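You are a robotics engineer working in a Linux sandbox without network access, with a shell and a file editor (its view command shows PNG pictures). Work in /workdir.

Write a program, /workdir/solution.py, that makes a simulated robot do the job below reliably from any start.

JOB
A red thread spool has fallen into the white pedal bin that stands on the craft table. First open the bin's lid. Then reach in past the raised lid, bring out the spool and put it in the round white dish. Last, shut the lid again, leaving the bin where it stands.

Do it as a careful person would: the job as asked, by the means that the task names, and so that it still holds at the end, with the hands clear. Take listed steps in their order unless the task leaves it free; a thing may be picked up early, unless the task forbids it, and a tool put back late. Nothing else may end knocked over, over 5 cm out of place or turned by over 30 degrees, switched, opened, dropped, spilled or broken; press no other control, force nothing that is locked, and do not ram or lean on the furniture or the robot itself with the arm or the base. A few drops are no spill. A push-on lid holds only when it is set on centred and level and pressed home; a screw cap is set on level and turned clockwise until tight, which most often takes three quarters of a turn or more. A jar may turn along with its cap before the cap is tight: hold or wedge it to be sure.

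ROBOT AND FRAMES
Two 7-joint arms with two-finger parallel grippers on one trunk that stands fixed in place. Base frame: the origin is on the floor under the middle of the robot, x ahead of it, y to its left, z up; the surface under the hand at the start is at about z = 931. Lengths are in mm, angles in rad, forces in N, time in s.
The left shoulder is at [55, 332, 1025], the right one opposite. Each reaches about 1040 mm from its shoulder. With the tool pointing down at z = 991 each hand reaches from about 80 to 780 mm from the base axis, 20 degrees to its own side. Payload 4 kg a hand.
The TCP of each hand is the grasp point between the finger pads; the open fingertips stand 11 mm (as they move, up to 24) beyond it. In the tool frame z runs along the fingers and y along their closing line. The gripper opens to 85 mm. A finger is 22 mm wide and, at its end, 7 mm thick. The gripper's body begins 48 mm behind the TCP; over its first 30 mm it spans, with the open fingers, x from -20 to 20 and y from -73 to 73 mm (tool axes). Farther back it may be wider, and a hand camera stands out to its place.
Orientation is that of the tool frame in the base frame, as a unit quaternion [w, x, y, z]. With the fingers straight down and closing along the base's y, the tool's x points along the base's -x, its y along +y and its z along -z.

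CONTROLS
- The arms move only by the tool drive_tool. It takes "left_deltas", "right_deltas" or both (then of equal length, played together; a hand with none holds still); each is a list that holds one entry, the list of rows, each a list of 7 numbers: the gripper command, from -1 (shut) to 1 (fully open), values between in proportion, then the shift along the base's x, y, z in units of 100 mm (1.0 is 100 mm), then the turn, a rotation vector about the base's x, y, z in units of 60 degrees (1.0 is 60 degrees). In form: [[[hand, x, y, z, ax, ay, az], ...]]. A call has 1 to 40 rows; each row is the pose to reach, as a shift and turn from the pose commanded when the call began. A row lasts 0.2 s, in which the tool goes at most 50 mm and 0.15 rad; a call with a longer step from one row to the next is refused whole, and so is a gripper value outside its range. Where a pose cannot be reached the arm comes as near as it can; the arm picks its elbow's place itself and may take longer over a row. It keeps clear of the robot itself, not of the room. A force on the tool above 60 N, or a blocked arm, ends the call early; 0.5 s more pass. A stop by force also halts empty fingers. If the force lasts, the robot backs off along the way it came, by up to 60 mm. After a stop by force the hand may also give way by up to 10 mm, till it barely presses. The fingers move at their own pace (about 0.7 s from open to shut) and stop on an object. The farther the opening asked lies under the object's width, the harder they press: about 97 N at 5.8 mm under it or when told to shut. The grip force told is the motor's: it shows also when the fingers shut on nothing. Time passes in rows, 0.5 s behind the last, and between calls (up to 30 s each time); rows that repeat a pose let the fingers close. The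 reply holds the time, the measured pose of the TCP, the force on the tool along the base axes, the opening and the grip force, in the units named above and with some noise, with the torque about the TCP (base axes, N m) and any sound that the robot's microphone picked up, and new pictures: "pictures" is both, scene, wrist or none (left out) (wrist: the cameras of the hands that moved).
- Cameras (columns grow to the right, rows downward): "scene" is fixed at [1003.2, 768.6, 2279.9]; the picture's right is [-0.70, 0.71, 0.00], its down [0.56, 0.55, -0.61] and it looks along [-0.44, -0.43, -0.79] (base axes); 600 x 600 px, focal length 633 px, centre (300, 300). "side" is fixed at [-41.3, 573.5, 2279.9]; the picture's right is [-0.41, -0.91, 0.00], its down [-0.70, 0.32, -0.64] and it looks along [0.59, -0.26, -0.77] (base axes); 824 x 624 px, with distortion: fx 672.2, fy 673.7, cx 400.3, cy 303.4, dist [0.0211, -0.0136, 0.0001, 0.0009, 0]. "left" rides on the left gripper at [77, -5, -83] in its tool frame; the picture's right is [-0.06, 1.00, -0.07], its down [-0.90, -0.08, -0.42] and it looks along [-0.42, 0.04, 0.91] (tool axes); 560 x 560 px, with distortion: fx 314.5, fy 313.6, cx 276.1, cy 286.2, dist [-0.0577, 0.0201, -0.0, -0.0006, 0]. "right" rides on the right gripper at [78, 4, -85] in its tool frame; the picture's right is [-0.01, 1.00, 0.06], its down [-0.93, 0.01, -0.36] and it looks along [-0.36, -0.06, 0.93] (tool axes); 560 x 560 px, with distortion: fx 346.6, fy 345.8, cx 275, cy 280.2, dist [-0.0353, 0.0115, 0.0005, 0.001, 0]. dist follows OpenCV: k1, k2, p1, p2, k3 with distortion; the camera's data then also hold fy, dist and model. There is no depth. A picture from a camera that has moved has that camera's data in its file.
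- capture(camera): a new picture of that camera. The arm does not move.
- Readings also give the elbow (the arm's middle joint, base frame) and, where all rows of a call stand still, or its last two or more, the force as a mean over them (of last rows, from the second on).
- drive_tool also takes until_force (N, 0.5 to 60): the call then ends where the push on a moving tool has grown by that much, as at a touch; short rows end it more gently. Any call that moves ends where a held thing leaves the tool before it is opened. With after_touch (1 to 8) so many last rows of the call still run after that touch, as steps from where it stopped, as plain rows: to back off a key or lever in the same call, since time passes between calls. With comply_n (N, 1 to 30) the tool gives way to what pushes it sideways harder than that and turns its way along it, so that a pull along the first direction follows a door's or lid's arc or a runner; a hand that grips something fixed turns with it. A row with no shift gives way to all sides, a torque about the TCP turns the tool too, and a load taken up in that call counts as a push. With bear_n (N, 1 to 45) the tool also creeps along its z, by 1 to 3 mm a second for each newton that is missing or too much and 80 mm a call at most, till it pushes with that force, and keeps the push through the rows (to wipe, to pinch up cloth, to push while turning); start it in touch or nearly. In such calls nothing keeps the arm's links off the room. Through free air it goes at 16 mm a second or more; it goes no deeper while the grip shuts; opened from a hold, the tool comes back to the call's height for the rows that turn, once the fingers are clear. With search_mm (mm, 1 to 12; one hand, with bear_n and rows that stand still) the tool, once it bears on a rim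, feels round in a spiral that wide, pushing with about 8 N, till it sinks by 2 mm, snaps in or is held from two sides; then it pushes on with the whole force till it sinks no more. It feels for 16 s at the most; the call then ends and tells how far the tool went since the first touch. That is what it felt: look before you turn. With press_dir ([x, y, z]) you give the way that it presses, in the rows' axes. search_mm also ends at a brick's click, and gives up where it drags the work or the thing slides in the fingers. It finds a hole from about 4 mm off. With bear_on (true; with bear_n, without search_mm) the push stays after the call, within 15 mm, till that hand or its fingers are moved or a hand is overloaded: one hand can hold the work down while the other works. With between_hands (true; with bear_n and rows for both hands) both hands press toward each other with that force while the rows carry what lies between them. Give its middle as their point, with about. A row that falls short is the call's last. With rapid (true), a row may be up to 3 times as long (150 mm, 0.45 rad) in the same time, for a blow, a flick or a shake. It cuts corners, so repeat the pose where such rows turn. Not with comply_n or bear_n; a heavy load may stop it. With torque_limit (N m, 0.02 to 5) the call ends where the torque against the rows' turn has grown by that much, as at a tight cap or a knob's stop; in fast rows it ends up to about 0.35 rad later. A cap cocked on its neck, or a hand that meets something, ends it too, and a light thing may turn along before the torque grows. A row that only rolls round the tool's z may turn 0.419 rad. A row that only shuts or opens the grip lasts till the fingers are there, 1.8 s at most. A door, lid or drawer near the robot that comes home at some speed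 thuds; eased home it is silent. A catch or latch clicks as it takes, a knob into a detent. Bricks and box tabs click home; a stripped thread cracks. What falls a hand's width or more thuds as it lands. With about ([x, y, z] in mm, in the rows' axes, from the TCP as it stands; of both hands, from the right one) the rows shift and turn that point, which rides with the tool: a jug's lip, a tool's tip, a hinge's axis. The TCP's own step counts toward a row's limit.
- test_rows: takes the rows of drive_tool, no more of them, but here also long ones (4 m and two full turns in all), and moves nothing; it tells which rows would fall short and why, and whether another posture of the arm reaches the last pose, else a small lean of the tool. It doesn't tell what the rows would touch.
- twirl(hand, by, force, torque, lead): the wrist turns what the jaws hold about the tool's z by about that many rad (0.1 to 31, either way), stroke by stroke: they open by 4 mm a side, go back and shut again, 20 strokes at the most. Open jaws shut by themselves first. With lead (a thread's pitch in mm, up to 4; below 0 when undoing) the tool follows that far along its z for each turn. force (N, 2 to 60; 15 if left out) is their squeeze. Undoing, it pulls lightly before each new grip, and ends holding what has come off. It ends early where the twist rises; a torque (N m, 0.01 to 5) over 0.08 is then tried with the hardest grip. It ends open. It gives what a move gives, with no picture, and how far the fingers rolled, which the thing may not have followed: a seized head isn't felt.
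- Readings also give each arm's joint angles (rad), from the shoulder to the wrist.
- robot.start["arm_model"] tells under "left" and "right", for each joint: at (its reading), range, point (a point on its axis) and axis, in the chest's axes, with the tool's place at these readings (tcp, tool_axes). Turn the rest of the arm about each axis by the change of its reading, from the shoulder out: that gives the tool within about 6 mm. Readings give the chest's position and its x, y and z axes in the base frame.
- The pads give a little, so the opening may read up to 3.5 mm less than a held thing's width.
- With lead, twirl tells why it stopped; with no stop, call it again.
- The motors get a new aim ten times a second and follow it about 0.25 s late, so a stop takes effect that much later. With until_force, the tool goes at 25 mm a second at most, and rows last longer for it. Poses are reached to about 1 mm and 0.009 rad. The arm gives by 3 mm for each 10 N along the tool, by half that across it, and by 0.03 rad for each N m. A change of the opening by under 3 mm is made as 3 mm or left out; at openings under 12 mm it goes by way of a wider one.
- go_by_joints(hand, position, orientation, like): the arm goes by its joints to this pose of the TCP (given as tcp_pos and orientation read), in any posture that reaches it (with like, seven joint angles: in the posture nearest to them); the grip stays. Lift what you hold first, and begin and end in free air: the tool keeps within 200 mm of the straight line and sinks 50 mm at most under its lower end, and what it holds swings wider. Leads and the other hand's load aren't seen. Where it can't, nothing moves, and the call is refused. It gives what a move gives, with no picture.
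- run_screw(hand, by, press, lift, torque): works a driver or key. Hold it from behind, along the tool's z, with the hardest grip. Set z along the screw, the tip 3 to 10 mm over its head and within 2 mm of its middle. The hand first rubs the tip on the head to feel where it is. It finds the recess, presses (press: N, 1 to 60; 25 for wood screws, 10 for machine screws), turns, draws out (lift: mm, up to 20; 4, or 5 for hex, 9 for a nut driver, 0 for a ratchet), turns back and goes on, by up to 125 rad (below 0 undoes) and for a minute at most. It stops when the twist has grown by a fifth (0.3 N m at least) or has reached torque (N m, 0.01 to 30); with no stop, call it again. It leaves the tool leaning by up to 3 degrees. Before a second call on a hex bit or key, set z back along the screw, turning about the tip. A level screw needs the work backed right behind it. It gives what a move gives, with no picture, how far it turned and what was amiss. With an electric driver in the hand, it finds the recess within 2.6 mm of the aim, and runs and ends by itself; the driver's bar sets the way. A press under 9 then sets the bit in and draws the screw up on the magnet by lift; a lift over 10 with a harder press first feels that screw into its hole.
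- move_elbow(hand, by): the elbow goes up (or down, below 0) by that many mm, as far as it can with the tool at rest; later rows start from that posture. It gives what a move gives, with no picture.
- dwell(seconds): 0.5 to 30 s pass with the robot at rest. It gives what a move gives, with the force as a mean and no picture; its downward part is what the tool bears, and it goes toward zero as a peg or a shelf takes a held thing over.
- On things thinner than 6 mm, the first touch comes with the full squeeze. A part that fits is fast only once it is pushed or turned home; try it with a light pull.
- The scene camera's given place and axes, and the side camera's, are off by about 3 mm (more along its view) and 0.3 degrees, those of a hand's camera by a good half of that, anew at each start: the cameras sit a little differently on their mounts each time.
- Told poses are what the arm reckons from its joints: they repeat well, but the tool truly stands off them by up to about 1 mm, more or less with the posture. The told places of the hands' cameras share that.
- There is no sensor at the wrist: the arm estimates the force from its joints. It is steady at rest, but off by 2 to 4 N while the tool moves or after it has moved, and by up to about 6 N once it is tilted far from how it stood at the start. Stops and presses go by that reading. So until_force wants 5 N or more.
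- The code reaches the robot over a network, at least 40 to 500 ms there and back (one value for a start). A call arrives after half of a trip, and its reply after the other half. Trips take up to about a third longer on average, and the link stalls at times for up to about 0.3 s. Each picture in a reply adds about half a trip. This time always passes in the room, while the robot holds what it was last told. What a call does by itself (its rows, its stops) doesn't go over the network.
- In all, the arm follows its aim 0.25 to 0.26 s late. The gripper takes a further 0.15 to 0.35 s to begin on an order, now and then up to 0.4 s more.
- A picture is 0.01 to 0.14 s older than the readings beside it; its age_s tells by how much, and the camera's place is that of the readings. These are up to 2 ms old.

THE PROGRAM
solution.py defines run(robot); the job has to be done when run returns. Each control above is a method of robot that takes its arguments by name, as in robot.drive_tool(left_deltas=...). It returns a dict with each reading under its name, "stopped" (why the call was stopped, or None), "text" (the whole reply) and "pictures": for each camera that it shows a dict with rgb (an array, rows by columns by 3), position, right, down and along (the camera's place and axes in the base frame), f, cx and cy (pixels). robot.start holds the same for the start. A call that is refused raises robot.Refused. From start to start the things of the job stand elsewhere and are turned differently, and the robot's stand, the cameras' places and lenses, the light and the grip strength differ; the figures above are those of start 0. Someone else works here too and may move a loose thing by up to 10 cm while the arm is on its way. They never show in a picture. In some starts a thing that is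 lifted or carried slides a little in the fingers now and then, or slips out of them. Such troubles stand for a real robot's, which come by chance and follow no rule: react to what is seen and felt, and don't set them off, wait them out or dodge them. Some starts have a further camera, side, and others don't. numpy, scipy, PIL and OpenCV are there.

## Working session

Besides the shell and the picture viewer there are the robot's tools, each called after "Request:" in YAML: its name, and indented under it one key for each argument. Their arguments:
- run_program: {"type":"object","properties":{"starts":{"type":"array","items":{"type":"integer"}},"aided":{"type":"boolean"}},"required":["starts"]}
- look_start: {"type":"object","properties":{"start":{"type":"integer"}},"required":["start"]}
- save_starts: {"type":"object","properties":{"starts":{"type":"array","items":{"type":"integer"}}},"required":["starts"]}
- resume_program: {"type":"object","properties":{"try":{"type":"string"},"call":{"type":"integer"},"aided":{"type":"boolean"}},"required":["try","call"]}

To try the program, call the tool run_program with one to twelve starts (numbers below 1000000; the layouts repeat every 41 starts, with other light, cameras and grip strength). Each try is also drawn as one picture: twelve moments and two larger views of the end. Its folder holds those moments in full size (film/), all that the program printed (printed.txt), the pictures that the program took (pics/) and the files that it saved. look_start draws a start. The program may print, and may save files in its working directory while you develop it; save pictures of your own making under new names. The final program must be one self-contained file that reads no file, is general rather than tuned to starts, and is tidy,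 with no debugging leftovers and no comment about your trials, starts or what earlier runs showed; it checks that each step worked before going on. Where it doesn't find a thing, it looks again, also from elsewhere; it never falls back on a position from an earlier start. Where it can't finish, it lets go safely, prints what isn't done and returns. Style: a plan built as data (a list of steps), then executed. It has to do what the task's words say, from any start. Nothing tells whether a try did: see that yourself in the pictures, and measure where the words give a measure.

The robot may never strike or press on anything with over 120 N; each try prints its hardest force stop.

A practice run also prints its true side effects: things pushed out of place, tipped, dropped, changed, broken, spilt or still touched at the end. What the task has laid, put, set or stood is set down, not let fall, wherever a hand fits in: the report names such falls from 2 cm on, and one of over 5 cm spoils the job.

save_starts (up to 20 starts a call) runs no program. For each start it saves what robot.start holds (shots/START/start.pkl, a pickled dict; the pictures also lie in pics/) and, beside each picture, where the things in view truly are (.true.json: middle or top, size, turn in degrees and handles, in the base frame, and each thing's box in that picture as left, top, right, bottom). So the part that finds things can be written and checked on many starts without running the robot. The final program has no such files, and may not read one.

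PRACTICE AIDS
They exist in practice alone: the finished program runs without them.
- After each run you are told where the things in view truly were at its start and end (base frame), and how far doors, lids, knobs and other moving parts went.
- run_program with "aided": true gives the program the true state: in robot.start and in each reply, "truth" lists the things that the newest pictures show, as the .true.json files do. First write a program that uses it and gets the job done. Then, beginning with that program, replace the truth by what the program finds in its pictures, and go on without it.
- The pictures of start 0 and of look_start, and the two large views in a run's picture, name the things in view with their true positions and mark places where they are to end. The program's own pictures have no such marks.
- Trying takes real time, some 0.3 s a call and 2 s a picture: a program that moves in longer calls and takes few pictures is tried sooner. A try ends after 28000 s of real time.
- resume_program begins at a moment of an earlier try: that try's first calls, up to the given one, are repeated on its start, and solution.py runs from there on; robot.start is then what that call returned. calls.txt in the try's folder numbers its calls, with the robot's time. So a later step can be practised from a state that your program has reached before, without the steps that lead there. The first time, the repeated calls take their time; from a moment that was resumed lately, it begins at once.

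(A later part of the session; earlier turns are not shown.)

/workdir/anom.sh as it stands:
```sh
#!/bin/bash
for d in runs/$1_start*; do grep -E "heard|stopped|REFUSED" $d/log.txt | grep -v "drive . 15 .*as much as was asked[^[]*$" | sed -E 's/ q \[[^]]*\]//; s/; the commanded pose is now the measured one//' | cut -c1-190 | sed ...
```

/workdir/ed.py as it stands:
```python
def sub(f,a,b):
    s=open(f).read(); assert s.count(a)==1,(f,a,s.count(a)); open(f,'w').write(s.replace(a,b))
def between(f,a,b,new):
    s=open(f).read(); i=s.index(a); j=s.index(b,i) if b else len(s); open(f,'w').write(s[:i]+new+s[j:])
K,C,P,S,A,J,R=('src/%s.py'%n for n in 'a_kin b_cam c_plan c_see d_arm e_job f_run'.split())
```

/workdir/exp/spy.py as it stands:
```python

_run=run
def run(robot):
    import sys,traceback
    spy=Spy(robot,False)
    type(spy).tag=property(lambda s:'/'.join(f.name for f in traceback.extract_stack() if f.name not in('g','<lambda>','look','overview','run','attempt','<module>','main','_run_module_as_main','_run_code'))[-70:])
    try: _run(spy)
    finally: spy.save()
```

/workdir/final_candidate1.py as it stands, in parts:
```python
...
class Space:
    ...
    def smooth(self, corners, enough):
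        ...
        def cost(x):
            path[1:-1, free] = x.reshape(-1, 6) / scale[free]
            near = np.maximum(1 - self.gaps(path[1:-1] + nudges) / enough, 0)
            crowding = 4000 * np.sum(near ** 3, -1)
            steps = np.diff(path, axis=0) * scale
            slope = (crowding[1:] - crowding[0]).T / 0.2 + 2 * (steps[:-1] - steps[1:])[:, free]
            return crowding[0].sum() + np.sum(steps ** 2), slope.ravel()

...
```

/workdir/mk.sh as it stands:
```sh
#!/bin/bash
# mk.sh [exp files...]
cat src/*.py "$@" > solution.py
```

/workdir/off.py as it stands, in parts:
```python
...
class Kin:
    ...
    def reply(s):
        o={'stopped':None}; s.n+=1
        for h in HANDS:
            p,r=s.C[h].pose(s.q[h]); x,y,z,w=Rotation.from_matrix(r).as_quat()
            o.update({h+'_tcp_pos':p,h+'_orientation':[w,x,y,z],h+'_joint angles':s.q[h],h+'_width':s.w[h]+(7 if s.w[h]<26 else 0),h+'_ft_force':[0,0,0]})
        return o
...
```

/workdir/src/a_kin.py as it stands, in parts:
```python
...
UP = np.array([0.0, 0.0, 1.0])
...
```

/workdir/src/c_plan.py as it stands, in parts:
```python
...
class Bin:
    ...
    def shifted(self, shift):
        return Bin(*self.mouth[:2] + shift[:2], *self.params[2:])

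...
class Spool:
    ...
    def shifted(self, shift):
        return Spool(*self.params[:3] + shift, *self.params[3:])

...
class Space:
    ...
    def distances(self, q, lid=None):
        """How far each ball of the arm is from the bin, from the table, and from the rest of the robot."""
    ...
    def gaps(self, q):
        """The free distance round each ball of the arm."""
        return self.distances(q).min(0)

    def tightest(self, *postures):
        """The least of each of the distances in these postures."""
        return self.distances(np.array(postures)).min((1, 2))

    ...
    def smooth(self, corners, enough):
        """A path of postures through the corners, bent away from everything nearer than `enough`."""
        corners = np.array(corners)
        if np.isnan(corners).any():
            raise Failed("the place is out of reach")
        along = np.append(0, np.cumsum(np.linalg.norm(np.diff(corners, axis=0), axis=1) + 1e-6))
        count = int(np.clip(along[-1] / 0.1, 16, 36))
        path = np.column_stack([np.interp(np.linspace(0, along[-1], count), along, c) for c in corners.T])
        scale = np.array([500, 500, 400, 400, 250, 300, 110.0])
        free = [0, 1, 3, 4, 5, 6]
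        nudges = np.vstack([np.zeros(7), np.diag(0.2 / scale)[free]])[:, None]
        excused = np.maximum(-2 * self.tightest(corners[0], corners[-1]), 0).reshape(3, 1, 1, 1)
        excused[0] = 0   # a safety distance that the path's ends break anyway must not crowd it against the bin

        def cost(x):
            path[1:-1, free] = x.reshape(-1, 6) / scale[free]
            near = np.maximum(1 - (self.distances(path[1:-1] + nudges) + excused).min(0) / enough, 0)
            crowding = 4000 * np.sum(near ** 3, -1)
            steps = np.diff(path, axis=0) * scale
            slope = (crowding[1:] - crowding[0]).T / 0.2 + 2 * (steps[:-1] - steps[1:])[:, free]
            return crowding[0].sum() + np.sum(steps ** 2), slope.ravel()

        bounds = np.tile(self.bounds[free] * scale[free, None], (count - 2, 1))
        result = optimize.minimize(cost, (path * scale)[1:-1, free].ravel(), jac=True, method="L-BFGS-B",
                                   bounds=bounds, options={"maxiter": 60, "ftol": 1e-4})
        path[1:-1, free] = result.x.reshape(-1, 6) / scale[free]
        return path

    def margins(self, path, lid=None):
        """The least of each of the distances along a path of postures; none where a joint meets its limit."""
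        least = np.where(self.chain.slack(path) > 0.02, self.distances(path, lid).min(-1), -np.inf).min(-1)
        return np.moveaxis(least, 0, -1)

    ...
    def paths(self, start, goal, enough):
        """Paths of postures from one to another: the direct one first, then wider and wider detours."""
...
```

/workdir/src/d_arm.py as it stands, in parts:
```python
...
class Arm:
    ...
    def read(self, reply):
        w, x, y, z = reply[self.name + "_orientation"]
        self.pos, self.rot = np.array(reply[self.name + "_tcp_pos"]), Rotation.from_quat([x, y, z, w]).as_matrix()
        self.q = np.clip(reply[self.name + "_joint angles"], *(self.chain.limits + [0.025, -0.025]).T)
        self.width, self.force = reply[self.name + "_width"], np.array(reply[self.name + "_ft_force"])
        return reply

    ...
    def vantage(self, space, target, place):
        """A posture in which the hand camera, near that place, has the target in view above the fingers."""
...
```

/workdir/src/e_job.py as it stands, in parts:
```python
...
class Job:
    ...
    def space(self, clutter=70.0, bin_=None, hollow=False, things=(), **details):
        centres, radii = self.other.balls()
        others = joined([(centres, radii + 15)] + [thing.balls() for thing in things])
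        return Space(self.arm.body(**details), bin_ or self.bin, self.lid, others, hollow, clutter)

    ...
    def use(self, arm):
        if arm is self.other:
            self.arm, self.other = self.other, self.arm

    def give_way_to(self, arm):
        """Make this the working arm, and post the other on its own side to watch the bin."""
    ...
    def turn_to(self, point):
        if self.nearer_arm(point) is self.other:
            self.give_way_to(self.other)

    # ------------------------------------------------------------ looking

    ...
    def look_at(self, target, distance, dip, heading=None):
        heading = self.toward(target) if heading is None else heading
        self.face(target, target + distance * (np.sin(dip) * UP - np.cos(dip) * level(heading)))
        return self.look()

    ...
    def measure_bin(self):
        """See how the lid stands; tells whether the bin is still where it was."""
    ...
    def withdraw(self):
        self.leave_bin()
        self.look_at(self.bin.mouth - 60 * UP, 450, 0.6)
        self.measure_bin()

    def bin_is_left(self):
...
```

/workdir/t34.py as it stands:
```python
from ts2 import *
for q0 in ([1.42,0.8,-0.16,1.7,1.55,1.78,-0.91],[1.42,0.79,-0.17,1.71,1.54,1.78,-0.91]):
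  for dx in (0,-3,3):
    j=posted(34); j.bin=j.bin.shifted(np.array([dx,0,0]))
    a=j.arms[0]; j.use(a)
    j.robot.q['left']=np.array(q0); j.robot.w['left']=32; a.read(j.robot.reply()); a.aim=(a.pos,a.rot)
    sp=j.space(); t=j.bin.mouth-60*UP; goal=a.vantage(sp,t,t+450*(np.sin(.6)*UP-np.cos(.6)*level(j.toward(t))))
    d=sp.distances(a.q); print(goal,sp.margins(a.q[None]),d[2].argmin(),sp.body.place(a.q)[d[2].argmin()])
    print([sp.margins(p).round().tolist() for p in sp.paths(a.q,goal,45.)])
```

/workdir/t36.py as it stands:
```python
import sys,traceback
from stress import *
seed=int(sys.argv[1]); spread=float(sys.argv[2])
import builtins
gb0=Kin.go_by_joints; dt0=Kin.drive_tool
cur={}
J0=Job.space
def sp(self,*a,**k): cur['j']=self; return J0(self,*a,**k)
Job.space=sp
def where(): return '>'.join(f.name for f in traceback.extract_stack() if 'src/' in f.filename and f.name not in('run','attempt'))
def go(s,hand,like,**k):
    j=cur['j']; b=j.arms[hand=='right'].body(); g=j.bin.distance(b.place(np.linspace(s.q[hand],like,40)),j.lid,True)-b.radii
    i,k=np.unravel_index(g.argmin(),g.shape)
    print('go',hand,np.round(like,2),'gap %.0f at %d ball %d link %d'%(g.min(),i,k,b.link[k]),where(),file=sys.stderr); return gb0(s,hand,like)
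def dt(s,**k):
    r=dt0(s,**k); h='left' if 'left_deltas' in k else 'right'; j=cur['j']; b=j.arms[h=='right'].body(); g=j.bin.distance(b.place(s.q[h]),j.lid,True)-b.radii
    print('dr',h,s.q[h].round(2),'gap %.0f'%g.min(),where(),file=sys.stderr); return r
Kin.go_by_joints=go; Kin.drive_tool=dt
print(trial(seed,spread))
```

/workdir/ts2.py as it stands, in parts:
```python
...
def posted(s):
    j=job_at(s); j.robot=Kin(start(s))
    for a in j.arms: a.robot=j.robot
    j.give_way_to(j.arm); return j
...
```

```bash
cd /workdir && python3 - <<'E'
from ed import *
sub(P,'''        excused = np.maximum(-2 * self.tightest(corners[0], corners[-1]), 0).reshape(3, 1, 1, 1)
        excused[0] = 0   # a safety distance that the path's ends break anyway must not crowd it against the bin
''','')
sub(P,'''(self.distances(path[1:-1] + nudges) + excused).min(0) / enough, 0)''','''self.gaps(path[1:-1] + nudges) / enough, 0)''')
E
sed -i 's/t+450\*(np.sin(.6)\*UP-np.cos(.6)\*level(j.toward(t)))/t+450*(np.sin(DIP)*UP-np.cos(DIP)*level(azimuth(t-a.pos)))/; 1a DIP=float(sys.argv[1])' t34.py; python3 t34.py 0.8;  python3 t34.py 1.0
```

```text
[ 1.25  0.43  0.    0.93  0.75  1.75 -1.54] [ 27.3  157.41 -22.59] 3 [ 110.57   33.06 1318.61]
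[[4.0, 157.0, -23.0], [2.0, 157.0, -23.0], [5.0, 157.0, -23.0], [5.0, 157.0, -23.0], [3.0, 157.0, -23.0], [11.0, 157.0, -23.0], [2.0, 157.0, -23.0], [4.0, 157.0, -23.0], [6.0, 157.0, -23.0], [8.0, 157.0, -23.0]]
[ 1.43 -0.35  0.    2.18  1.07  0.98 -1.14] [ 25.44 157.41 -22.59] 3 [ 110.57   33.06 1318.61]
[[1.0, 157.0, -23.0], [1.0, 157.0, -23.0], [1.0, 157.0, -23.0], [2.0, 157.0, -23.0], [1.0, 157.0, -23.0], [9.0, 157.0, -23.0], [2.0, 157.0, -23.0], [-2.0, 157.0, -23.0], [2.0, 157.0, -23.0], [10.0, 111.0, -23.0]]
[ 1.25  0.42  0.    0.94  0.75  1.74 -1.53] [ 29.32 157.41 -22.59] 3 [ 110.57   33.06 1318.61]
[[6.0, 157.0, -23.0], [4.0, 157.0, -23.0], [7.0, 157.0, -23.0], [7.0, 157.0, -23.0], [3.0, 157.0, -23.0], [12.0, 157.0, -23.0], [3.0, 157.0, -23.0], [6.0, 157.0, -23.0], [8.0, 157.0, -23.0], [10.0, 157.0, -23.0]]
[ 1.25  0.41  0.    0.96  0.74  1.73 -1.53] [ 28.38 158.   -23.03] 4 [ 103.95   -2.16 1272.07]
[[2.0, 158.0, -23.0], [2.0, 158.0, -23.0], [3.0, 158.0, -23.0], [6.0, 158.0, -23.0], [2.0, 158.0, -23.0], [11.0, 158.0, -23.0], [2.0, 158.0, -23.0], [5.0, 158.0, -23.0], [6.0, 158.0, -23.0], [8.0, 158.0, -23.0]]
[ 1.26  0.41  0.    0.95  0.75  1.74 -1.54] [ 26.24 158.   -23.03] 4 [ 103.95   -2.16 1272.07]
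[[2.0, 158.0, -23.0], [1.0, 158.0, -23.0], [3.0, 158.0, -23.0], [4.0, 158.0, -23.0], [1.0, 158.0, -23.0], [9.0, 158.0, -23.0], [1.0, 158.0, -23.0], [3.0, 158.0, -23.0], [4.0, 158.0, -23.0], [7.0, 158.0, -23.0]]
[ 1.35 -0.11  0.    2.26  1.35  0.93 -1.99] [ 30.64 158.   -23.03] 4 [ 103.95   -2.16 1272.07]
[[3.0, 158.0, -23.0], [-7.0, 158.0, -23.0], [4.0, 158.0, -23.0], [8.0, 158.0, -23.0], [4.0, 158.0, -23.0], [12.0, 158.0, -23.0], [4.0, 158.0, -23.0], [2.0, 158.0, -23.0], [4.0, 158.0, -23.0], [13.0, 158.0, -23.0]]
[ 1.23  0.43  0.    0.9   0.72  1.76 -1.5 ] [ 27.3  157.41 -22.59] 3 [ 110.57   33.06 1318.61]
[[13.0, 115.0, -23.0], [2.0, 157.0, -23.0], [5.0, 157.0, -23.0], [5.0, 157.0, -23.0], [3.0, 157.0, -23.0], [11.0, 157.0, -23.0], [2.0, 157.0, -23.0], [4.0, 157.0, -23.0], [6.0, 157.0, -23.0], [8.0, 157.0, -23.0]]
[ 1.23  0.44  0.    0.89  0.72  1.77 -1.51] [ 25.44 157.41 -22.59] 3 [ 110.57   33.06 1318.61]
[[3.0, 157.0, -23.0], [1.0, 157.0, -23.0], [4.0, 157.0, -23.0], [2.0, 157.0, -23.0], [4.0, 157.0, -23.0], [9.0, 157.0, -23.0], [5.0, 157.0, -23.0], [2.0, 157.0, -23.0], [5.0, 157.0, -23.0], [6.0, 157.0, -23.0]]
[ 1.22  0.42  0.    0.91  0.72  1.74 -1.5 ] [ 29.32 157.41 -22.59] 3 [ 110.57   33.06 1318.61]
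[[-3.0, 118.0, -23.0], [4.0, 157.0, -23.0], [7.0, 157.0, -23.0], [7.0, 157.0, -23.0], [3.0, 157.0, -23.0], [12.0, 157.0, -23.0], [3.0, 157.0, -23.0], [6.0, 157.0, -23.0], [8.0, 157.0, -23.0], [10.0, 157.0, -23.0]]
[ 1.23  0.41  0.    0.93  0.72  1.73 -1.5 ] [ 28.38 158.   -23.03] 4 [ 103.95   -2.16 1272.07]
[[2.0, 158.0, -23.0], [2.0, 158.0, -23.0], [3.0, 158.0, -23.0], [6.0, 158.0, -23.0], [2.0, 158.0, -23.0], [11.0, 158.0, -23.0], [2.0, 158.0, -23.0], [5.0, 158.0, -23.0], [6.0, 158.0, -23.0], [8.0, 158.0, -23.0]]
[ 1.23  0.41  0.    0.92  0.72  1.75 -1.51] [ 26.24 158.   -23.03] 4 [ 103.95   -2.16 1272.07]
[[3.0, 158.0, -23.0], [1.0, 158.0, -23.0], [3.0, 158.0, -23.0], [4.0, 158.0, -23.0], [1.0, 158.0, -23.0], [9.0, 158.0, -23.0], [1.0, 158.0, -23.0], [3.0, 158.0, -23.0], [4.0, 158.0, -23.0], [7.0, 158.0, -23.0]]
[ 1.22  0.4   0.    0.94  0.72  1.72 -1.49] [ 30.64 158.   -23.03] 4 [ 103.95   -2.16 1272.07]
[[4.0, 158.0, -23.0], [4.0, 158.0, -23.0], [5.0, 158.0, -23.0], [8.0, 158.0, -23.0], [5.0, 158.0, -23.0], [12.0, 158.0, -23.0], [5.0, 158.0, -23.0], [8.0, 158.0, -23.0], [7.0, 158.0, -23.0], [10.0, 158.0, -23.0]]
```

```bash
cd /workdir && python3 - <<'E'
from ed import *
sub(P,'''        nudges = np.vstack([np.zeros(7), np.diag(0.2 / scale)[free]])[:, None]
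''','''        nudges = np.vstack([np.zeros(7), np.diag(0.2 / scale)[free]])[:, None]
        # A safety distance that the path's ends break anyway must not crowd the path against the bin.
        excused = np.maximum([0, -2, -3] * self.tightest(corners[0], corners[-1]), 0).reshape(3, 1, 1, 1)
''')
sub(P,'''self.gaps(path[1:-1] + nudges) / enough, 0)''','''(self.distances(path[1:-1] + nudges) + excused).min(0) / enough, 0)''')
E
sed -i 's/level(azimuth(t-a.pos))/level(j.toward(t))/' t34.py; python3 t34.py 0.6
```

```text
[ 2.17 -0.25  0.    2.4   1.17  1.64 -2.68] [ 27.3  157.41 -22.59] 3 [ 110.57   33.06 1318.61]
[[27.0, 157.0, -101.0], [-36.0, 80.0, -53.0], [27.0, 157.0, -32.0], [-2.0, 157.0, -28.0], [27.0, 157.0, -32.0], [11.0, 157.0, -23.0], [27.0, 157.0, -31.0], [4.0, 157.0, -23.0], [27.0, 157.0, -31.0], [12.0, 103.0, -23.0]]
[-0.95 -0.18  0.    2.29 -1.08  1.68  2.63] [ 25.44 157.41 -22.59] 3 [ 110.57   33.06 1318.61]
[[19.0, 131.0, -23.0], [5.0, 139.0, -23.0], [10.0, 157.0, -25.0], [10.0, 147.0, -23.0], [10.0, 157.0, -23.0], [7.0, 157.0, -23.0], [10.0, 157.0, -23.0], [7.0, 157.0, -23.0], [11.0, 157.0, -23.0], [6.0, 157.0, -23.0]]
[-0.93 -0.18  0.    2.29 -1.09  1.66  2.62] [ 29.32 157.41 -22.59] 3 [ 110.57   33.06 1318.61]
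[[23.0, 128.0, -23.0], [6.0, 136.0, -23.0], [15.0, 157.0, -25.0], [13.0, 147.0, -23.0], [15.0, 157.0, -23.0], [11.0, 157.0, -23.0], [15.0, 157.0, -23.0], [11.0, 157.0, -23.0], [15.0, 157.0, -23.0], [10.0, 157.0, -23.0]]
[ 2.17 -0.25  0.    2.4   1.17  1.64 -2.68] [ 28.38 158.   -23.03] 4 [ 103.95   -2.16 1272.07]
[[28.0, 158.0, -101.0], [-34.0, 84.0, -54.0], [28.0, 158.0, -34.0], [1.0, 158.0, -27.0], [28.0, 158.0, -33.0], [11.0, 158.0, -23.0], [28.0, 158.0, -32.0], [5.0, 158.0, -23.0], [28.0, 158.0, -32.0], [12.0, 103.0, -23.0]]
[-0.95 -0.18  0.    2.29 -1.08  1.68  2.63] [ 26.24 158.   -23.03] 4 [ 103.95   -2.16 1272.07]
[[22.0, 132.0, -23.0], [6.0, 139.0, -23.0], [12.0, 158.0, -27.0], [10.0, 147.0, -23.0], [11.0, 140.0, -23.0], [7.0, 158.0, -23.0], [12.0, 158.0, -26.0], [8.0, 158.0, -23.0], [12.0, 158.0, -23.0], [7.0, 158.0, -23.0]]
[-0.93 -0.18  0.    2.29 -1.09  1.66  2.62] [ 30.64 158.   -23.03] 4 [ 103.95   -2.16 1272.07]
[[26.0, 119.0, -23.0], [7.0, 137.0, -23.0], [16.0, 154.0, -23.0], [13.0, 147.0, -23.0], [17.0, 158.0, -23.0], [10.0, 158.0, -23.0], [16.0, 158.0, -23.0], [12.0, 158.0, -23.0], [17.0, 158.0, -23.0], [10.0, 158.0, -23.0]]
```

```bash
cd /workdir && python3 - <<'E'
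from ed import *
sub(J,'''        self.look_at(self.bin.mouth - 60 * UP, 450, 0.6)
        self.measure_bin()
''','''        self.give_way_to(self.other)
        self.measure_bin()
''')
E
cat > t34.py <<'E'
from ts2 import *
for q0 in ([1.42,0.8,-0.16,1.7,1.55,1.78,-0.91],[1.42,0.79,-0.17,1.71,1.54,1.78,-0.91]):
  for dx in (0,-3,3):
    j=posted(34); j.bin=j.bin.shifted(np.array([dx,0,0]))
    a=j.arms[0]; j.use(a)
    j.robot.q['left']=np.array(q0); j.robot.w['left']=32; a.read(j.robot.reply()); a.aim=(a.pos,a.rot)
    sp=j.space(); x,y,_=a.chain.shoulder; goal=a.vantage(sp,j.bin.mouth - 30 * UP, np.array([x + 300, 1.25 * y, j.bin.top + 170]))
    print(goal,[sp.margins(p).round().tolist() for p in sp.paths(a.q,goal,45.)][:4])
E
python3 t34.py; sed -i 's/\[0, -2, -3\]/[0, 0, 0]/' src/c_plan.py; python3 t34.py;  sed -i 's/np.maximum(\[0, 0, 0\] \*/np.maximum([0, -2, -3] */' src/c_plan.py; grep -n excused src/c_plan.py
```

```text
[-0.94  0.38  0.    2.   -1.05  1.86  2.48] [[23.0, 110.0, -23.0], [-15.0, 128.0, -23.0], [12.0, 155.0, -23.0], [12.0, 100.0, -23.0]]
[-0.94  0.38  0.    2.   -1.05  1.86  2.48] [[22.0, 110.0, -23.0], [-17.0, 127.0, -23.0], [11.0, 157.0, -23.0], [10.0, 100.0, -23.0]]
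[-0.94  0.38  0.    2.01 -1.06  1.86  2.48] [[24.0, 108.0, -23.0], [-14.0, 128.0, -23.0], [14.0, 154.0, -23.0], [13.0, 100.0, -23.0]]
[-0.94  0.38  0.    2.   -1.05  1.86  2.48] [[25.0, 109.0, -23.0], [-13.0, 129.0, -23.0], [14.0, 154.0, -23.0], [12.0, 101.0, -23.0]]
[-0.94  0.38  0.    2.   -1.05  1.86  2.48] [[23.0, 110.0, -23.0], [-15.0, 129.0, -23.0], [12.0, 156.0, -23.0], [10.0, 101.0, -23.0]]
[-0.94  0.38  0.    2.01 -1.06  1.86  2.48] [[26.0, 108.0, -23.0], [-11.0, 129.0, -23.0], [17.0, 153.0, -23.0], [13.0, 100.0, -23.0]]
[-0.94  0.38  0.    2.   -1.05  1.86  2.48] [[2.0, 122.0, -23.0], [-15.0, 128.0, -23.0], [2.0, 141.0, -23.0], [12.0, 100.0, -23.0]]
[-0.94  0.38  0.    2.   -1.05  1.86  2.48] [[1.0, 122.0, -23.0], [-17.0, 127.0, -23.0], [2.0, 153.0, -23.0], [10.0, 100.0, -23.0]]
[-0.94  0.38  0.    2.01 -1.06  1.86  2.48] [[7.0, 110.0, -23.0], [-14.0, 128.0, -23.0], [2.0, 142.0, -23.0], [13.0, 100.0, -23.0]]
[-0.94  0.38  0.    2.   -1.05  1.86  2.48] [[7.0, 111.0, -23.0], [-13.0, 129.0, -23.0], [3.0, 153.0, -23.0], [12.0, 101.0, -23.0]]
[-0.94  0.38  0.    2.   -1.05  1.86  2.48] [[4.0, 122.0, -23.0], [-15.0, 129.0, -23.0], [2.0, 154.0, -23.0], [10.0, 101.0, -23.0]]
[-0.94  0.38  0.    2.01 -1.06  1.86  2.48] [[9.0, 109.0, -23.0], [-11.0, 129.0, -23.0], [5.0, 141.0, -23.0], [13.0, 100.0, -23.0]]
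266:        excused = np.maximum([0, -2, -3] * self.tightest(corners[0], corners[-1]), 0).reshape(3, 1, 1, 1)
270:            near = np.maximum(1 - (self.distances(path[1:-1] + nudges) + excused).min(0) / enough, 0)
```

```bash
cd /workdir && (python3 stress.py 0 41 0.25 > /tmp/s1.txt 2>&1 & python3 stress.py 142 41 1 > /tmp/s2.txt 2>&1 & wait); cat /tmp/s1.txt /tmp/s2.txt; ./mk.sh exp/common.py exp/spy.py
```

```text
total 41 bad 0
149 26 [ 494.4  529.6  126.9  993.1 1376.4   -2.2] off FAIL ['bring out the spool: the spool lies too deep for the arm']
159 36 [ 723.9  215.7  134.2  938.  1307.9   -1.3]  FAIL ['put the spool in the dish: the place for the spool is out of reach']
162 39 [ 468.5  543.7  145.1  973.2 1340.2   -2.5] off FAIL ['open the lid: neither hand finds a way to go along with the lid']
167 3 [ 619.4 -112.1  121.6  800.7 1135.5   -2.3]  ok ['least 6']
170 6 [ 640.9  376.2  122.4  829.  1168.4   -2.3]  ok ['least 7']
total 40 bad 3
```

Request:
run_program:
  starts: [206,207,210,211,212,213,214,215,226,231,238,280]

```text
start 206: the program ran to its end; ended at 191 s after 73 calls; force stops 0; side effects: none; picture: runs/042_start206/film.png
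truly, at the start (base frame, mm): pedal bin lid middle [624.0, 270.0, 1217.0], turned to -0.0 degrees (shut 0.0, open 94.0); white sorting dish middle [945.0, 64.0, 866.0], turned -95.0 degrees; pedal middle [493.0, 173.0, 886.0], turned to 0.0 degrees (shut 0.0, open 6.0); pedal bin middle [625.0, 271.0, 1023.0], turned -53.0 degrees
truly, at the end (base frame, mm): pedal bin lid middle [625.0, 270.0, 1217.0], turned to -0.0 degrees (shut 0.0, open 94.0); thread spool middle [940.0, 65.0, 867.0], turned -78.0 degrees; white sorting dish middle [944.0, 63.0, 866.0], turned -95.0 degrees; pedal bin middle [625.0, 271.0, 1023.0], turned -53.0 degrees; pedal middle [493.0, 173.0, 886.0], turned to 0.0 degrees (shut 0.0, open 6.0)
truly, parts that move: pedal bin lid turns from 0 (shut) to 94 (open) degrees: -0 at the start, -0 to 94 on the way, -0 at the end; pedal turns from 0 (shut) to 6 (open) degrees: 0 at the start, 0 to 1 on the way, 0 at the end
The job is done.

start 207: the program ran to its end; ended at 203 s after 74 calls; force stops 0; side effects: none; picture: runs/042_start207/film.png
truly, at the start (base frame, mm): pedal bin lid middle [602.0, 436.0, 1234.0], turned to -0.0 degrees (shut 0.0, open 94.0); white sorting dish middle [863.0, 218.0, 891.0], turned 19.0 degrees; pedal middle [577.0, 288.0, 912.0], turned to -0.0 degrees (shut 0.0, open 6.0); pedal bin middle [602.0, 437.0, 1045.0], turned -9.0 degrees; hello stamp middle [734.0, -409.0, 886.0], turned -90.0 degrees
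truly, at the end (base frame, mm): pedal bin lid middle [602.0, 436.0, 1234.0], turned to -0.0 degrees (shut 0.0, open 94.0); thread spool middle [869.0, 218.0, 898.0], turned -38.0 degrees; white sorting dish middle [863.0, 218.0, 891.0], turned 19.0 degrees; pedal bin middle [602.0, 437.0, 1045.0], turned -9.0 degrees; pedal middle [577.0, 288.0, 912.0], turned to -0.0 degrees (shut 0.0, open 6.0)
truly, parts that move: pedal bin lid turns from 0 (shut) to 94 (open) degrees: -0 at the start, -0 to 94 on the way, -0 at the end; pedal turns from 0 (shut) to 6 (open) degrees: -0 at the start, -0 to -0 on the way, -0 at the end
The job is done.

start 210: the program ran to its end; ended at 172 s after 66 calls; force stops 0; side effects: none; picture: runs/042_start210/film.png
truly, at the start (base frame, mm): pedal bin lid middle [601.0, 301.0, 1096.0], turned to -0.0 degrees (shut 0.0, open 94.0); white sorting dish middle [888.0, 149.0, 799.0], turned -41.0 degrees; pedal bin middle [602.0, 301.0, 931.0], turned -43.0 degrees; pedal middle [505.0, 198.0, 815.0], turned to -0.0 degrees (shut 0.0, open 6.0)
truly, at the end (base frame, mm): pedal bin lid middle [601.0, 301.0, 1096.0], turned to -0.0 degrees (shut 0.0, open 94.0); thread spool middle [901.0, 157.0, 806.0], turned -86.0 degrees; white sorting dish middle [889.0, 149.0, 799.0], turned -41.0 degrees; pedal bin middle [602.0, 301.0, 931.0], turned -43.0 degrees; pedal middle [505.0, 198.0, 815.0], turned to -0.0 degrees (shut 0.0, open 6.0)
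truly, parts that move: pedal bin lid turns from 0 (shut) to 94 (open) degrees: -0 at the start, -0 to 91.5 on the way, -0 at the end; pedal turns from 0 (shut) to 6 (open) degrees: -0 at the start, -0 to -0 on the way, -0 at the end
The job is done.

start 211: the program ran to its end; ended at 195 s after 69 calls; force stops 0; side effects: none; picture: runs/042_start211/film.png
truly, at the start (base frame, mm): pedal bin lid middle [615.0, 311.0, 1162.0], turned to -0.0 degrees (shut 0.0, open 94.0); white sorting dish middle [906.0, 95.0, 829.0], turned -96.0 degrees; pedal bin middle [615.0, 312.0, 977.0], turned -32.0 degrees; pedal middle [540.0, 192.0, 849.0], turned to -0.0 degrees (shut 0.0, open 6.0); hello stamp middle [631.0, -533.0, 823.0], turned -98.0 degrees
truly, at the end (base frame, mm): pedal bin lid middle [615.0, 311.0, 1162.0], turned to -0.0 degrees (shut 0.0, open 94.0); thread spool middle [906.0, 110.0, 829.0], turned -83.0 degrees; white sorting dish middle [904.0, 95.0, 829.0], turned -96.0 degrees; pedal bin middle [615.0, 312.0, 977.0], turned -32.0 degrees; pedal middle [540.0, 192.0, 849.0], turned to -0.0 degrees (shut 0.0, open 6.0)
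truly, parts that move: pedal bin lid turns from 0 (shut) to 94 (open) degrees: -0 at the start, -0 to 94 on the way, -0 at the end; pedal turns from 0 (shut) to 6 (open) degrees: -0 at the start, -0 to -0 on the way, -0 at the end
The job is done.

start 212: the program ran to its end; ended at 193 s after 77 calls; force stops 0; side effects: none; picture: runs/042_start212/film.png
truly, at the start (base frame, mm): pedal bin lid middle [620.0, 324.0, 1234.0], turned to -0.0 degrees (shut 0.0, open 94.0); white sorting dish middle [861.0, 150.0, 889.0], turned 148.0 degrees; pedal bin middle [621.0, 325.0, 1044.0], turned -17.0 degrees; pedal middle [579.0, 183.0, 910.0], turned to -0.0 degrees (shut 0.0, open 6.0); hello stamp middle [661.0, -504.0, 883.0], turned -97.0 degrees
truly, at the end (base frame, mm): pedal bin lid middle [620.0, 324.0, 1234.0], turned to -0.0 degrees (shut 0.0, open 94.0); thread spool middle [857.0, 148.0, 889.0], turned -70.0 degrees; white sorting dish middle [862.0, 150.0, 889.0], turned 148.0 degrees; pedal bin middle [621.0, 325.0, 1044.0], turned -17.0 degrees
truly, parts that move: pedal bin lid turns from 0 (shut) to 94 (open) degrees: -0 at the start, -0 to 94 on the way, -0 at the end; pedal turns from 0 (shut) to 6 (open) degrees: -0 at the start, -0 to -0 on the way, -0 at the end
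The job is done.

start 213: the program ran to its end; ended at 186 s after 73 calls; force stops 0; side effects: none; picture: runs/042_start213/film.png
truly, at the start (base frame, mm): pedal bin lid middle [598.0, 364.0, 1227.0], turned to -0.0 degrees (shut 0.0, open 94.0); white sorting dish middle [843.0, 150.0, 874.0], turned -93.0 degrees; pedal middle [518.0, 241.0, 897.0], turned to 0.0 degrees (shut 0.0, open 6.0); pedal bin middle [598.0, 364.0, 1033.0], turned -33.0 degrees; hello stamp middle [621.0, -468.0, 869.0], turned -98.0 degrees; brown powdered gift tag middle [630.0, -523.0, 858.0], turned -93.0 degrees; thanks stamp middle [678.0, -464.0, 869.0], turned -91.0 degrees; grey powdered gift tag middle [631.0, -570.0, 858.0], turned -97.0 degrees
truly, at the end (base frame, mm): pedal bin lid middle [598.0, 364.0, 1227.0], turned to -0.0 degrees (shut 0.0, open 94.0); thread spool middle [849.0, 150.0, 881.0], turned -94.0 degrees; white sorting dish middle [843.0, 150.0, 874.0], turned -93.0 degrees; pedal bin middle [598.0, 364.0, 1033.0], turned -33.0 degrees; pedal middle [518.0, 241.0, 897.0], turned to 0.0 degrees (shut 0.0, open 6.0)
truly, parts that move: pedal bin lid turns from 0 (shut) to 94 (open) degrees: -0 at the start, -0 to 94 on the way, -0 at the end; pedal turns from 0 (shut) to 6 (open) degrees: 0 at the start, 0 to 0.3 on the way, 0 at the end
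The job is done.

start 214: the program ran to its end; ended at 195 s after 76 calls; force stops 0; side effects: none; picture: runs/042_start214/film.png
truly, at the start (base frame, mm): pedal bin lid middle [666.0, -236.0, 1102.0], turned to -0.0 degrees (shut 0.0, open 94.0); white sorting dish middle [707.0, -560.0, 805.0], turned 104.0 degrees; pedal middle [529.0, -230.0, 822.0], turned to -0.0 degrees (shut 0.0, open 6.0); pedal bin middle [667.0, -236.0, 937.0], turned -93.0 degrees
truly, at the end (base frame, mm): pedal bin lid middle [666.0, -236.0, 1102.0], turned to -0.0 degrees (shut 0.0, open 94.0); thread spool middle [712.0, -562.0, 812.0], turned 65.0 degrees; white sorting dish middle [707.0, -560.0, 805.0], turned 104.0 degrees; pedal middle [529.0, -230.0, 822.0], turned to -0.0 degrees (shut 0.0, open 6.0); pedal bin middle [667.0, -236.0, 937.0], turned -93.0 degrees
truly, parts that move: pedal bin lid turns from 0 (shut) to 94 (open) degrees: -0 at the start, -0 to 91.8 on the way, -0 at the end; pedal turns from 0 (shut) to 6 (open) degrees: -0 at the start, -0 to -0 on the way, -0 at the end
The job is done.

start 215: the program ran to its end; ended at 178 s after 75 calls; force stops 0; side effects: none; picture: runs/042_start215/film.png
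truly, at the start (base frame, mm): pedal bin lid middle [607.0, 326.0, 1233.0], turned to -0.0 degrees (shut 0.0, open 94.0); white sorting dish middle [907.0, 119.0, 891.0], turned -115.0 degrees; pedal bin middle [608.0, 327.0, 1043.0], turned -25.0 degrees; pedal middle [545.0, 189.0, 911.0], turned to -0.0 degrees (shut 0.0, open 6.0); hello stamp middle [596.0, -587.0, 885.0], turned -100.0 degrees
truly, at the end (base frame, mm): pedal bin lid middle [607.0, 326.0, 1233.0], turned to -0.0 degrees (shut 0.0, open 94.0); thread spool middle [919.0, 121.0, 900.0], turned -75.0 degrees; white sorting dish middle [907.0, 119.0, 891.0], turned -115.0 degrees; pedal bin middle [608.0, 327.0, 1043.0], turned -25.0 degrees; pedal middle [545.0, 189.0, 911.0], turned to -0.0 degrees (shut 0.0, open 6.0)
truly, parts that move: pedal bin lid turns from 0 (shut) to 94 (open) degrees: -0 at the start, -0 to 91.5 on the way, -0 at the end; pedal turns from 0 (shut) to 6 (open) degrees: -0 at the start, -0 to -0 on the way, -0 at the end
The job is done.

start 226: the program ran to its end; ended at 311 s after 104 calls; force stops 0; side effects: none; picture: runs/042_start226/film.png
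truly, at the start (base frame, mm): pedal bin lid middle [517.0, 510.0, 1378.0], turned to -0.0 degrees (shut 0.0, open 94.0); white sorting dish middle [902.0, 181.0, 990.0], turned 18.0 degrees; hello stamp middle [610.0, -385.0, 984.0], turned -94.0 degrees; brown powdered gift tag middle [624.0, -445.0, 971.0], turned -89.0 degrees; thanks stamp middle [672.0, -375.0, 984.0], turned -87.0 degrees; grey powdered gift tag middle [628.0, -497.0, 971.0], turned -93.0 degrees; pedal bin middle [517.0, 511.0, 1165.0], turned -14.0 degrees; black ink pad lid middle [770.0, -365.0, 989.0], turned -102.0 degrees; black ink pad middle [770.0, -365.0, 982.0], turned -102.0 degrees; pedal middle [481.0, 361.0, 1015.0], turned to -0.0 degrees (shut 0.0, open 6.0); watercolour card middle [763.0, -473.0, 972.0], turned -91.0 degrees; clear piercing ruler middle [763.0, -175.0, 976.0], turned -165.0 degrees
truly, at the end (base frame, mm): pedal bin lid middle [517.0, 512.0, 1378.0], turned to -0.0 degrees (shut 0.0, open 94.0); thread spool middle [895.0, 196.0, 991.0], turned -80.0 degrees; white sorting dish middle [903.0, 181.0, 990.0], turned 18.0 degrees; pedal bin middle [517.0, 513.0, 1165.0], turned -13.0 degrees
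truly, parts that move: pedal bin lid turns from 0 (shut) to 94 (open) degrees: -0 at the start, -0 to 94 on the way, -0 at the end; pedal turns from 0 (shut) to 6 (open) degrees: -0 at the start, -0 to -0 on the way, -0 at the end
The spool is out of reach: drawing the bin 128 mm nearer, to be put back.
The job is done.

start 231: the program ran to its end; ended at 245 s after 95 calls; force stops 0; side effects: none; picture: runs/042_start231/film.png
truly, at the start (base frame, mm): pedal bin lid middle [531.0, 562.0, 1396.0], turned to -0.0 degrees (shut 0.0, open 94.0); white sorting dish middle [930.0, 149.0, 1029.0], turned -140.0 degrees; hello stamp middle [546.0, -388.0, 1021.0], turned -98.0 degrees; brown powdered gift tag middle [557.0, -451.0, 1008.0], turned -93.0 degrees; thanks stamp middle [611.0, -383.0, 1021.0], turned -91.0 degrees; grey powdered gift tag middle [557.0, -507.0, 1008.0], turned -97.0 degrees; black ink pad lid middle [714.0, -380.0, 1025.0], turned -106.0 degrees; black ink pad middle [714.0, -380.0, 1018.0], turned -106.0 degrees; pedal middle [447.0, 440.0, 1049.0], turned to -0.0 degrees (shut 0.0, open 6.0); watercolour card middle [699.0, -491.0, 1008.0], turned -95.0 degrees; pedal bin middle [532.0, 563.0, 1192.0], turned -34.0 degrees; clear piercing ruler middle [721.0, -181.0, 1012.0], turned -169.0 degrees; foam-taped card layer middle [721.0, -170.0, 1009.0], turned -98.0 degrees
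truly, at the end (base frame, mm): pedal bin lid middle [533.0, 559.0, 1396.0], turned to -0.0 degrees (shut 0.0, open 94.0); thread spool middle [914.0, 156.0, 1030.0], turned -104.0 degrees; white sorting dish middle [930.0, 149.0, 1029.0], turned -140.0 degrees; pedal middle [444.0, 439.0, 1049.0], turned to -0.0 degrees (shut 0.0, open 6.0); pedal bin middle [533.0, 560.0, 1192.0], turned -36.0 degrees
truly, parts that move: pedal bin lid turns from 0 (shut) to 94 (open) degrees: -0 at the start, -0 to 94 on the way, -0 at the end; pedal turns from 0 (shut) to 6 (open) degrees: -0 at the start, -0 to -0 on the way, -0 at the end
The spool is out of reach: drawing the bin 124 mm nearer, to be put back.
The job is done.

start 238: the program ran to its end; ended at 213 s after 74 calls; force stops 0; side effects: none; picture: runs/042_start238/film.png
truly, at the start (base frame, mm): pedal bin lid middle [341.0, 701.0, 1329.0], turned to -0.0 degrees (shut 0.0, open 94.0); white sorting dish middle [780.0, 432.0, 948.0], turned -168.0 degrees; pedal middle [270.0, 560.0, 971.0], turned to -0.0 degrees (shut 0.0, open 6.0); hello stamp middle [550.0, -221.0, 941.0], turned -87.0 degrees; brown powdered gift tag middle [572.0, -280.0, 928.0], turned -82.0 degrees; grey powdered gift tag middle [583.0, -333.0, 928.0], turned -86.0 degrees; pedal bin middle [341.0, 702.0, 1119.0], turned -27.0 degrees; thanks stamp middle [612.0, -203.0, 941.0], turned -80.0 degrees; heat tool switch middle [696.0, -510.0, 975.0], turned to -12.0 degrees (shut -12.0, open 12.0); watercolour card middle [717.0, -291.0, 928.0], turned -84.0 degrees; black ink pad lid middle [711.0, -181.0, 945.0], turned -95.0 degrees; black ink pad middle [711.0, -181.0, 938.0], turned -95.0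 degrees; embossing heat tool middle [716.0, -507.0, 953.0], turned -174.0 degrees
truly, at the end (base frame, mm): pedal bin lid middle [341.0, 701.0, 1329.0], turned to -0.0 degrees (shut 0.0, open 94.0); thread spool middle [788.0, 437.0, 957.0], turned -133.0 degrees; white sorting dish middle [780.0, 433.0, 948.0], turned -168.0 degrees; pedal middle [270.0, 560.0, 971.0], turned to -0.0 degrees (shut 0.0, open 6.0); pedal bin middle [341.0, 702.0, 1119.0], turned -27.0 degrees; hello stamp middle [550.0, -221.0, 941.0], turned -87.0 degrees
truly, parts that move: pedal bin lid turns from 0 (shut) to 94 (open) degrees: -0 at the start, -0 to 94 on the way, -0 at the end; pedal turns from 0 (shut) to 6 (open) degrees: -0 at the start, -0 to -0 on the way, -0 at the end; heat tool switch turns from -12 (shut) to 12 (open) degrees: -12 at the start, -12 to -12 on the way, -12 at the end
The job is done.

start 280: the program ran to its end; ended at 287 s after 94 calls; force stops 0; side effects: none; picture: runs/042_start280/film.png
truly, at the start (base frame, mm): pedal bin lid middle [547.0, 17.0, 1091.0], turned to -0.0 degrees (shut 0.0, open 94.0); white sorting dish middle [785.0, -164.0, 802.0], turned -105.0 degrees; pedal middle [454.0, -96.0, 818.0], turned to -0.0 degrees (shut 0.0, open 6.0); oblong card blank middle [621.0, 363.0, 785.0], turned -61.0 degrees
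truly, at the end (base frame, mm): pedal bin lid middle [547.0, 17.0, 1091.0], turned to -0.0 degrees (shut 0.0, open 94.0); thread spool middle [790.0, -165.0, 810.0], turned -32.0 degrees; white sorting dish middle [786.0, -164.0, 802.0], turned -105.0 degrees; pedal middle [454.0, -96.0, 818.0], turned to -0.0 degrees (shut 0.0, open 6.0); oblong card blank middle [621.0, 363.0, 785.0], turned -61.0 degrees
truly, parts that move: pedal bin lid turns from 0 (shut) to 94 (open) degrees: -0 at the start, -0 to 91.4 on the way, -0 at the end; pedal turns from 0 (shut) to 6 (open) degrees: -0 at the start, -0 to -0 on the way, -0 at the end; embossing press crank turns from 0 (shut) to 360 (open) degrees: 0 at the start, 0 to 0 on the way, 0 at the end; circle punch lever turns from 0 (shut) to 14 (open) degrees: -0 at the start, -0 to -0 on the way, -0 at the end
The job is done.
```

```bash
cd /workdir && ./anom.sh 042; python3 t36.py 159 1 2>&1 | cut -c1-200 | grep -E "put_spool|lay_|Bin obj"; grep -c . runs/042_start280/log.txt; grep -E "capture" runs/042_start280/log.txt | cut -c1-100 | tail -32
```

```text
231 go_by_joints REFUSED it found no way there; nothing moved [-1.29  0.4   0.    0.86 -1.75  1.49 -1.92]
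go left [ 0.42  0.5  -0.    0.41  0.29  1.42 -0.47] gap 26 at 32 ball 50 link 6 lay_spool_aside>carry_to>travel>hop>swing_joints
go left [ 0.53  0.68 -0.    0.42  0.42  1.3  -0.71] gap 24 at 36 ball 37 link 6 lay_spool_aside>carry_to>travel>hop>swing_joints
go left [ 0.57  0.98  0.    0.53  0.72  1.34 -1.24] gap 25 at 2 ball 37 link 6 lay_spool_aside>carry_to>travel>hop>swing_joints
dr left [ 0.55  1.02  0.01  0.64  0.73  1.22 -1.31] gap 20 lay_spool_aside>set_down>drive
dr left [ 0.55  1.03  0.02  0.69  0.74  1.17 -1.35] gap 20 lay_spool_aside>set_down>drive
dr left [ 0.55  1.03  0.02  0.69  0.74  1.17 -1.35] gap 20 lay_spool_aside>set_down>let_go>open_to>drive
dr left [ 0.57  0.99 -0.    0.49  0.71  1.37 -1.21] gap 31 lay_spool_aside>set_down>move>drive
(<off.Bin object at 0x7f683d7b0050>, array([0., 0., 0.]), ['The spool is out of reach: drawing the bin 134 mm nearer, to be put back.', 'put the spool in the dish: the place for the spool is out of re
94
1 capture scene find_bin/search
4 capture right find_bin/survey
7 capture left find_bin/survey/look_at
10 capture left find_bin/survey/look_at
12 capture scene find_bin
14 capture left find_dish/look_at
20 capture scene open_lid/swing_lid/measure_bin
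21 capture left open_lid/swing_lid/measure_bin
22 capture right open_lid/swing_lid/measure_bin
28 capture scene open_lid/swing_lid/measure_bin
29 capture left open_lid/swing_lid/measure_bin
37 capture left fetch_spool/fetch_from_bin/look_inside
40 capture left fetch_spool/fetch_from_bin/grasp
43 capture left fetch_spool/fetch_from_bin/look_inside
47 capture left fetch_spool/fetch_from_bin/grasp
66 capture right put_spool
72 capture right put_spool/check_dish/look_at
77 capture scene shut_lid/swing_lid/measure_bin
78 capture right shut_lid/swing_lid/measure_bin
79 capture left shut_lid/swing_lid/measure_bin
85 capture scene shut_lid/swing_lid/measure_bin
86 capture right shut_lid/swing_lid/measure_bin
87 capture left shut_lid/swing_lid/measure_bin
92 capture scene withdraw/measure_bin
93 capture left withdraw/measure_bin
94 capture right withdraw/measure_bin
```

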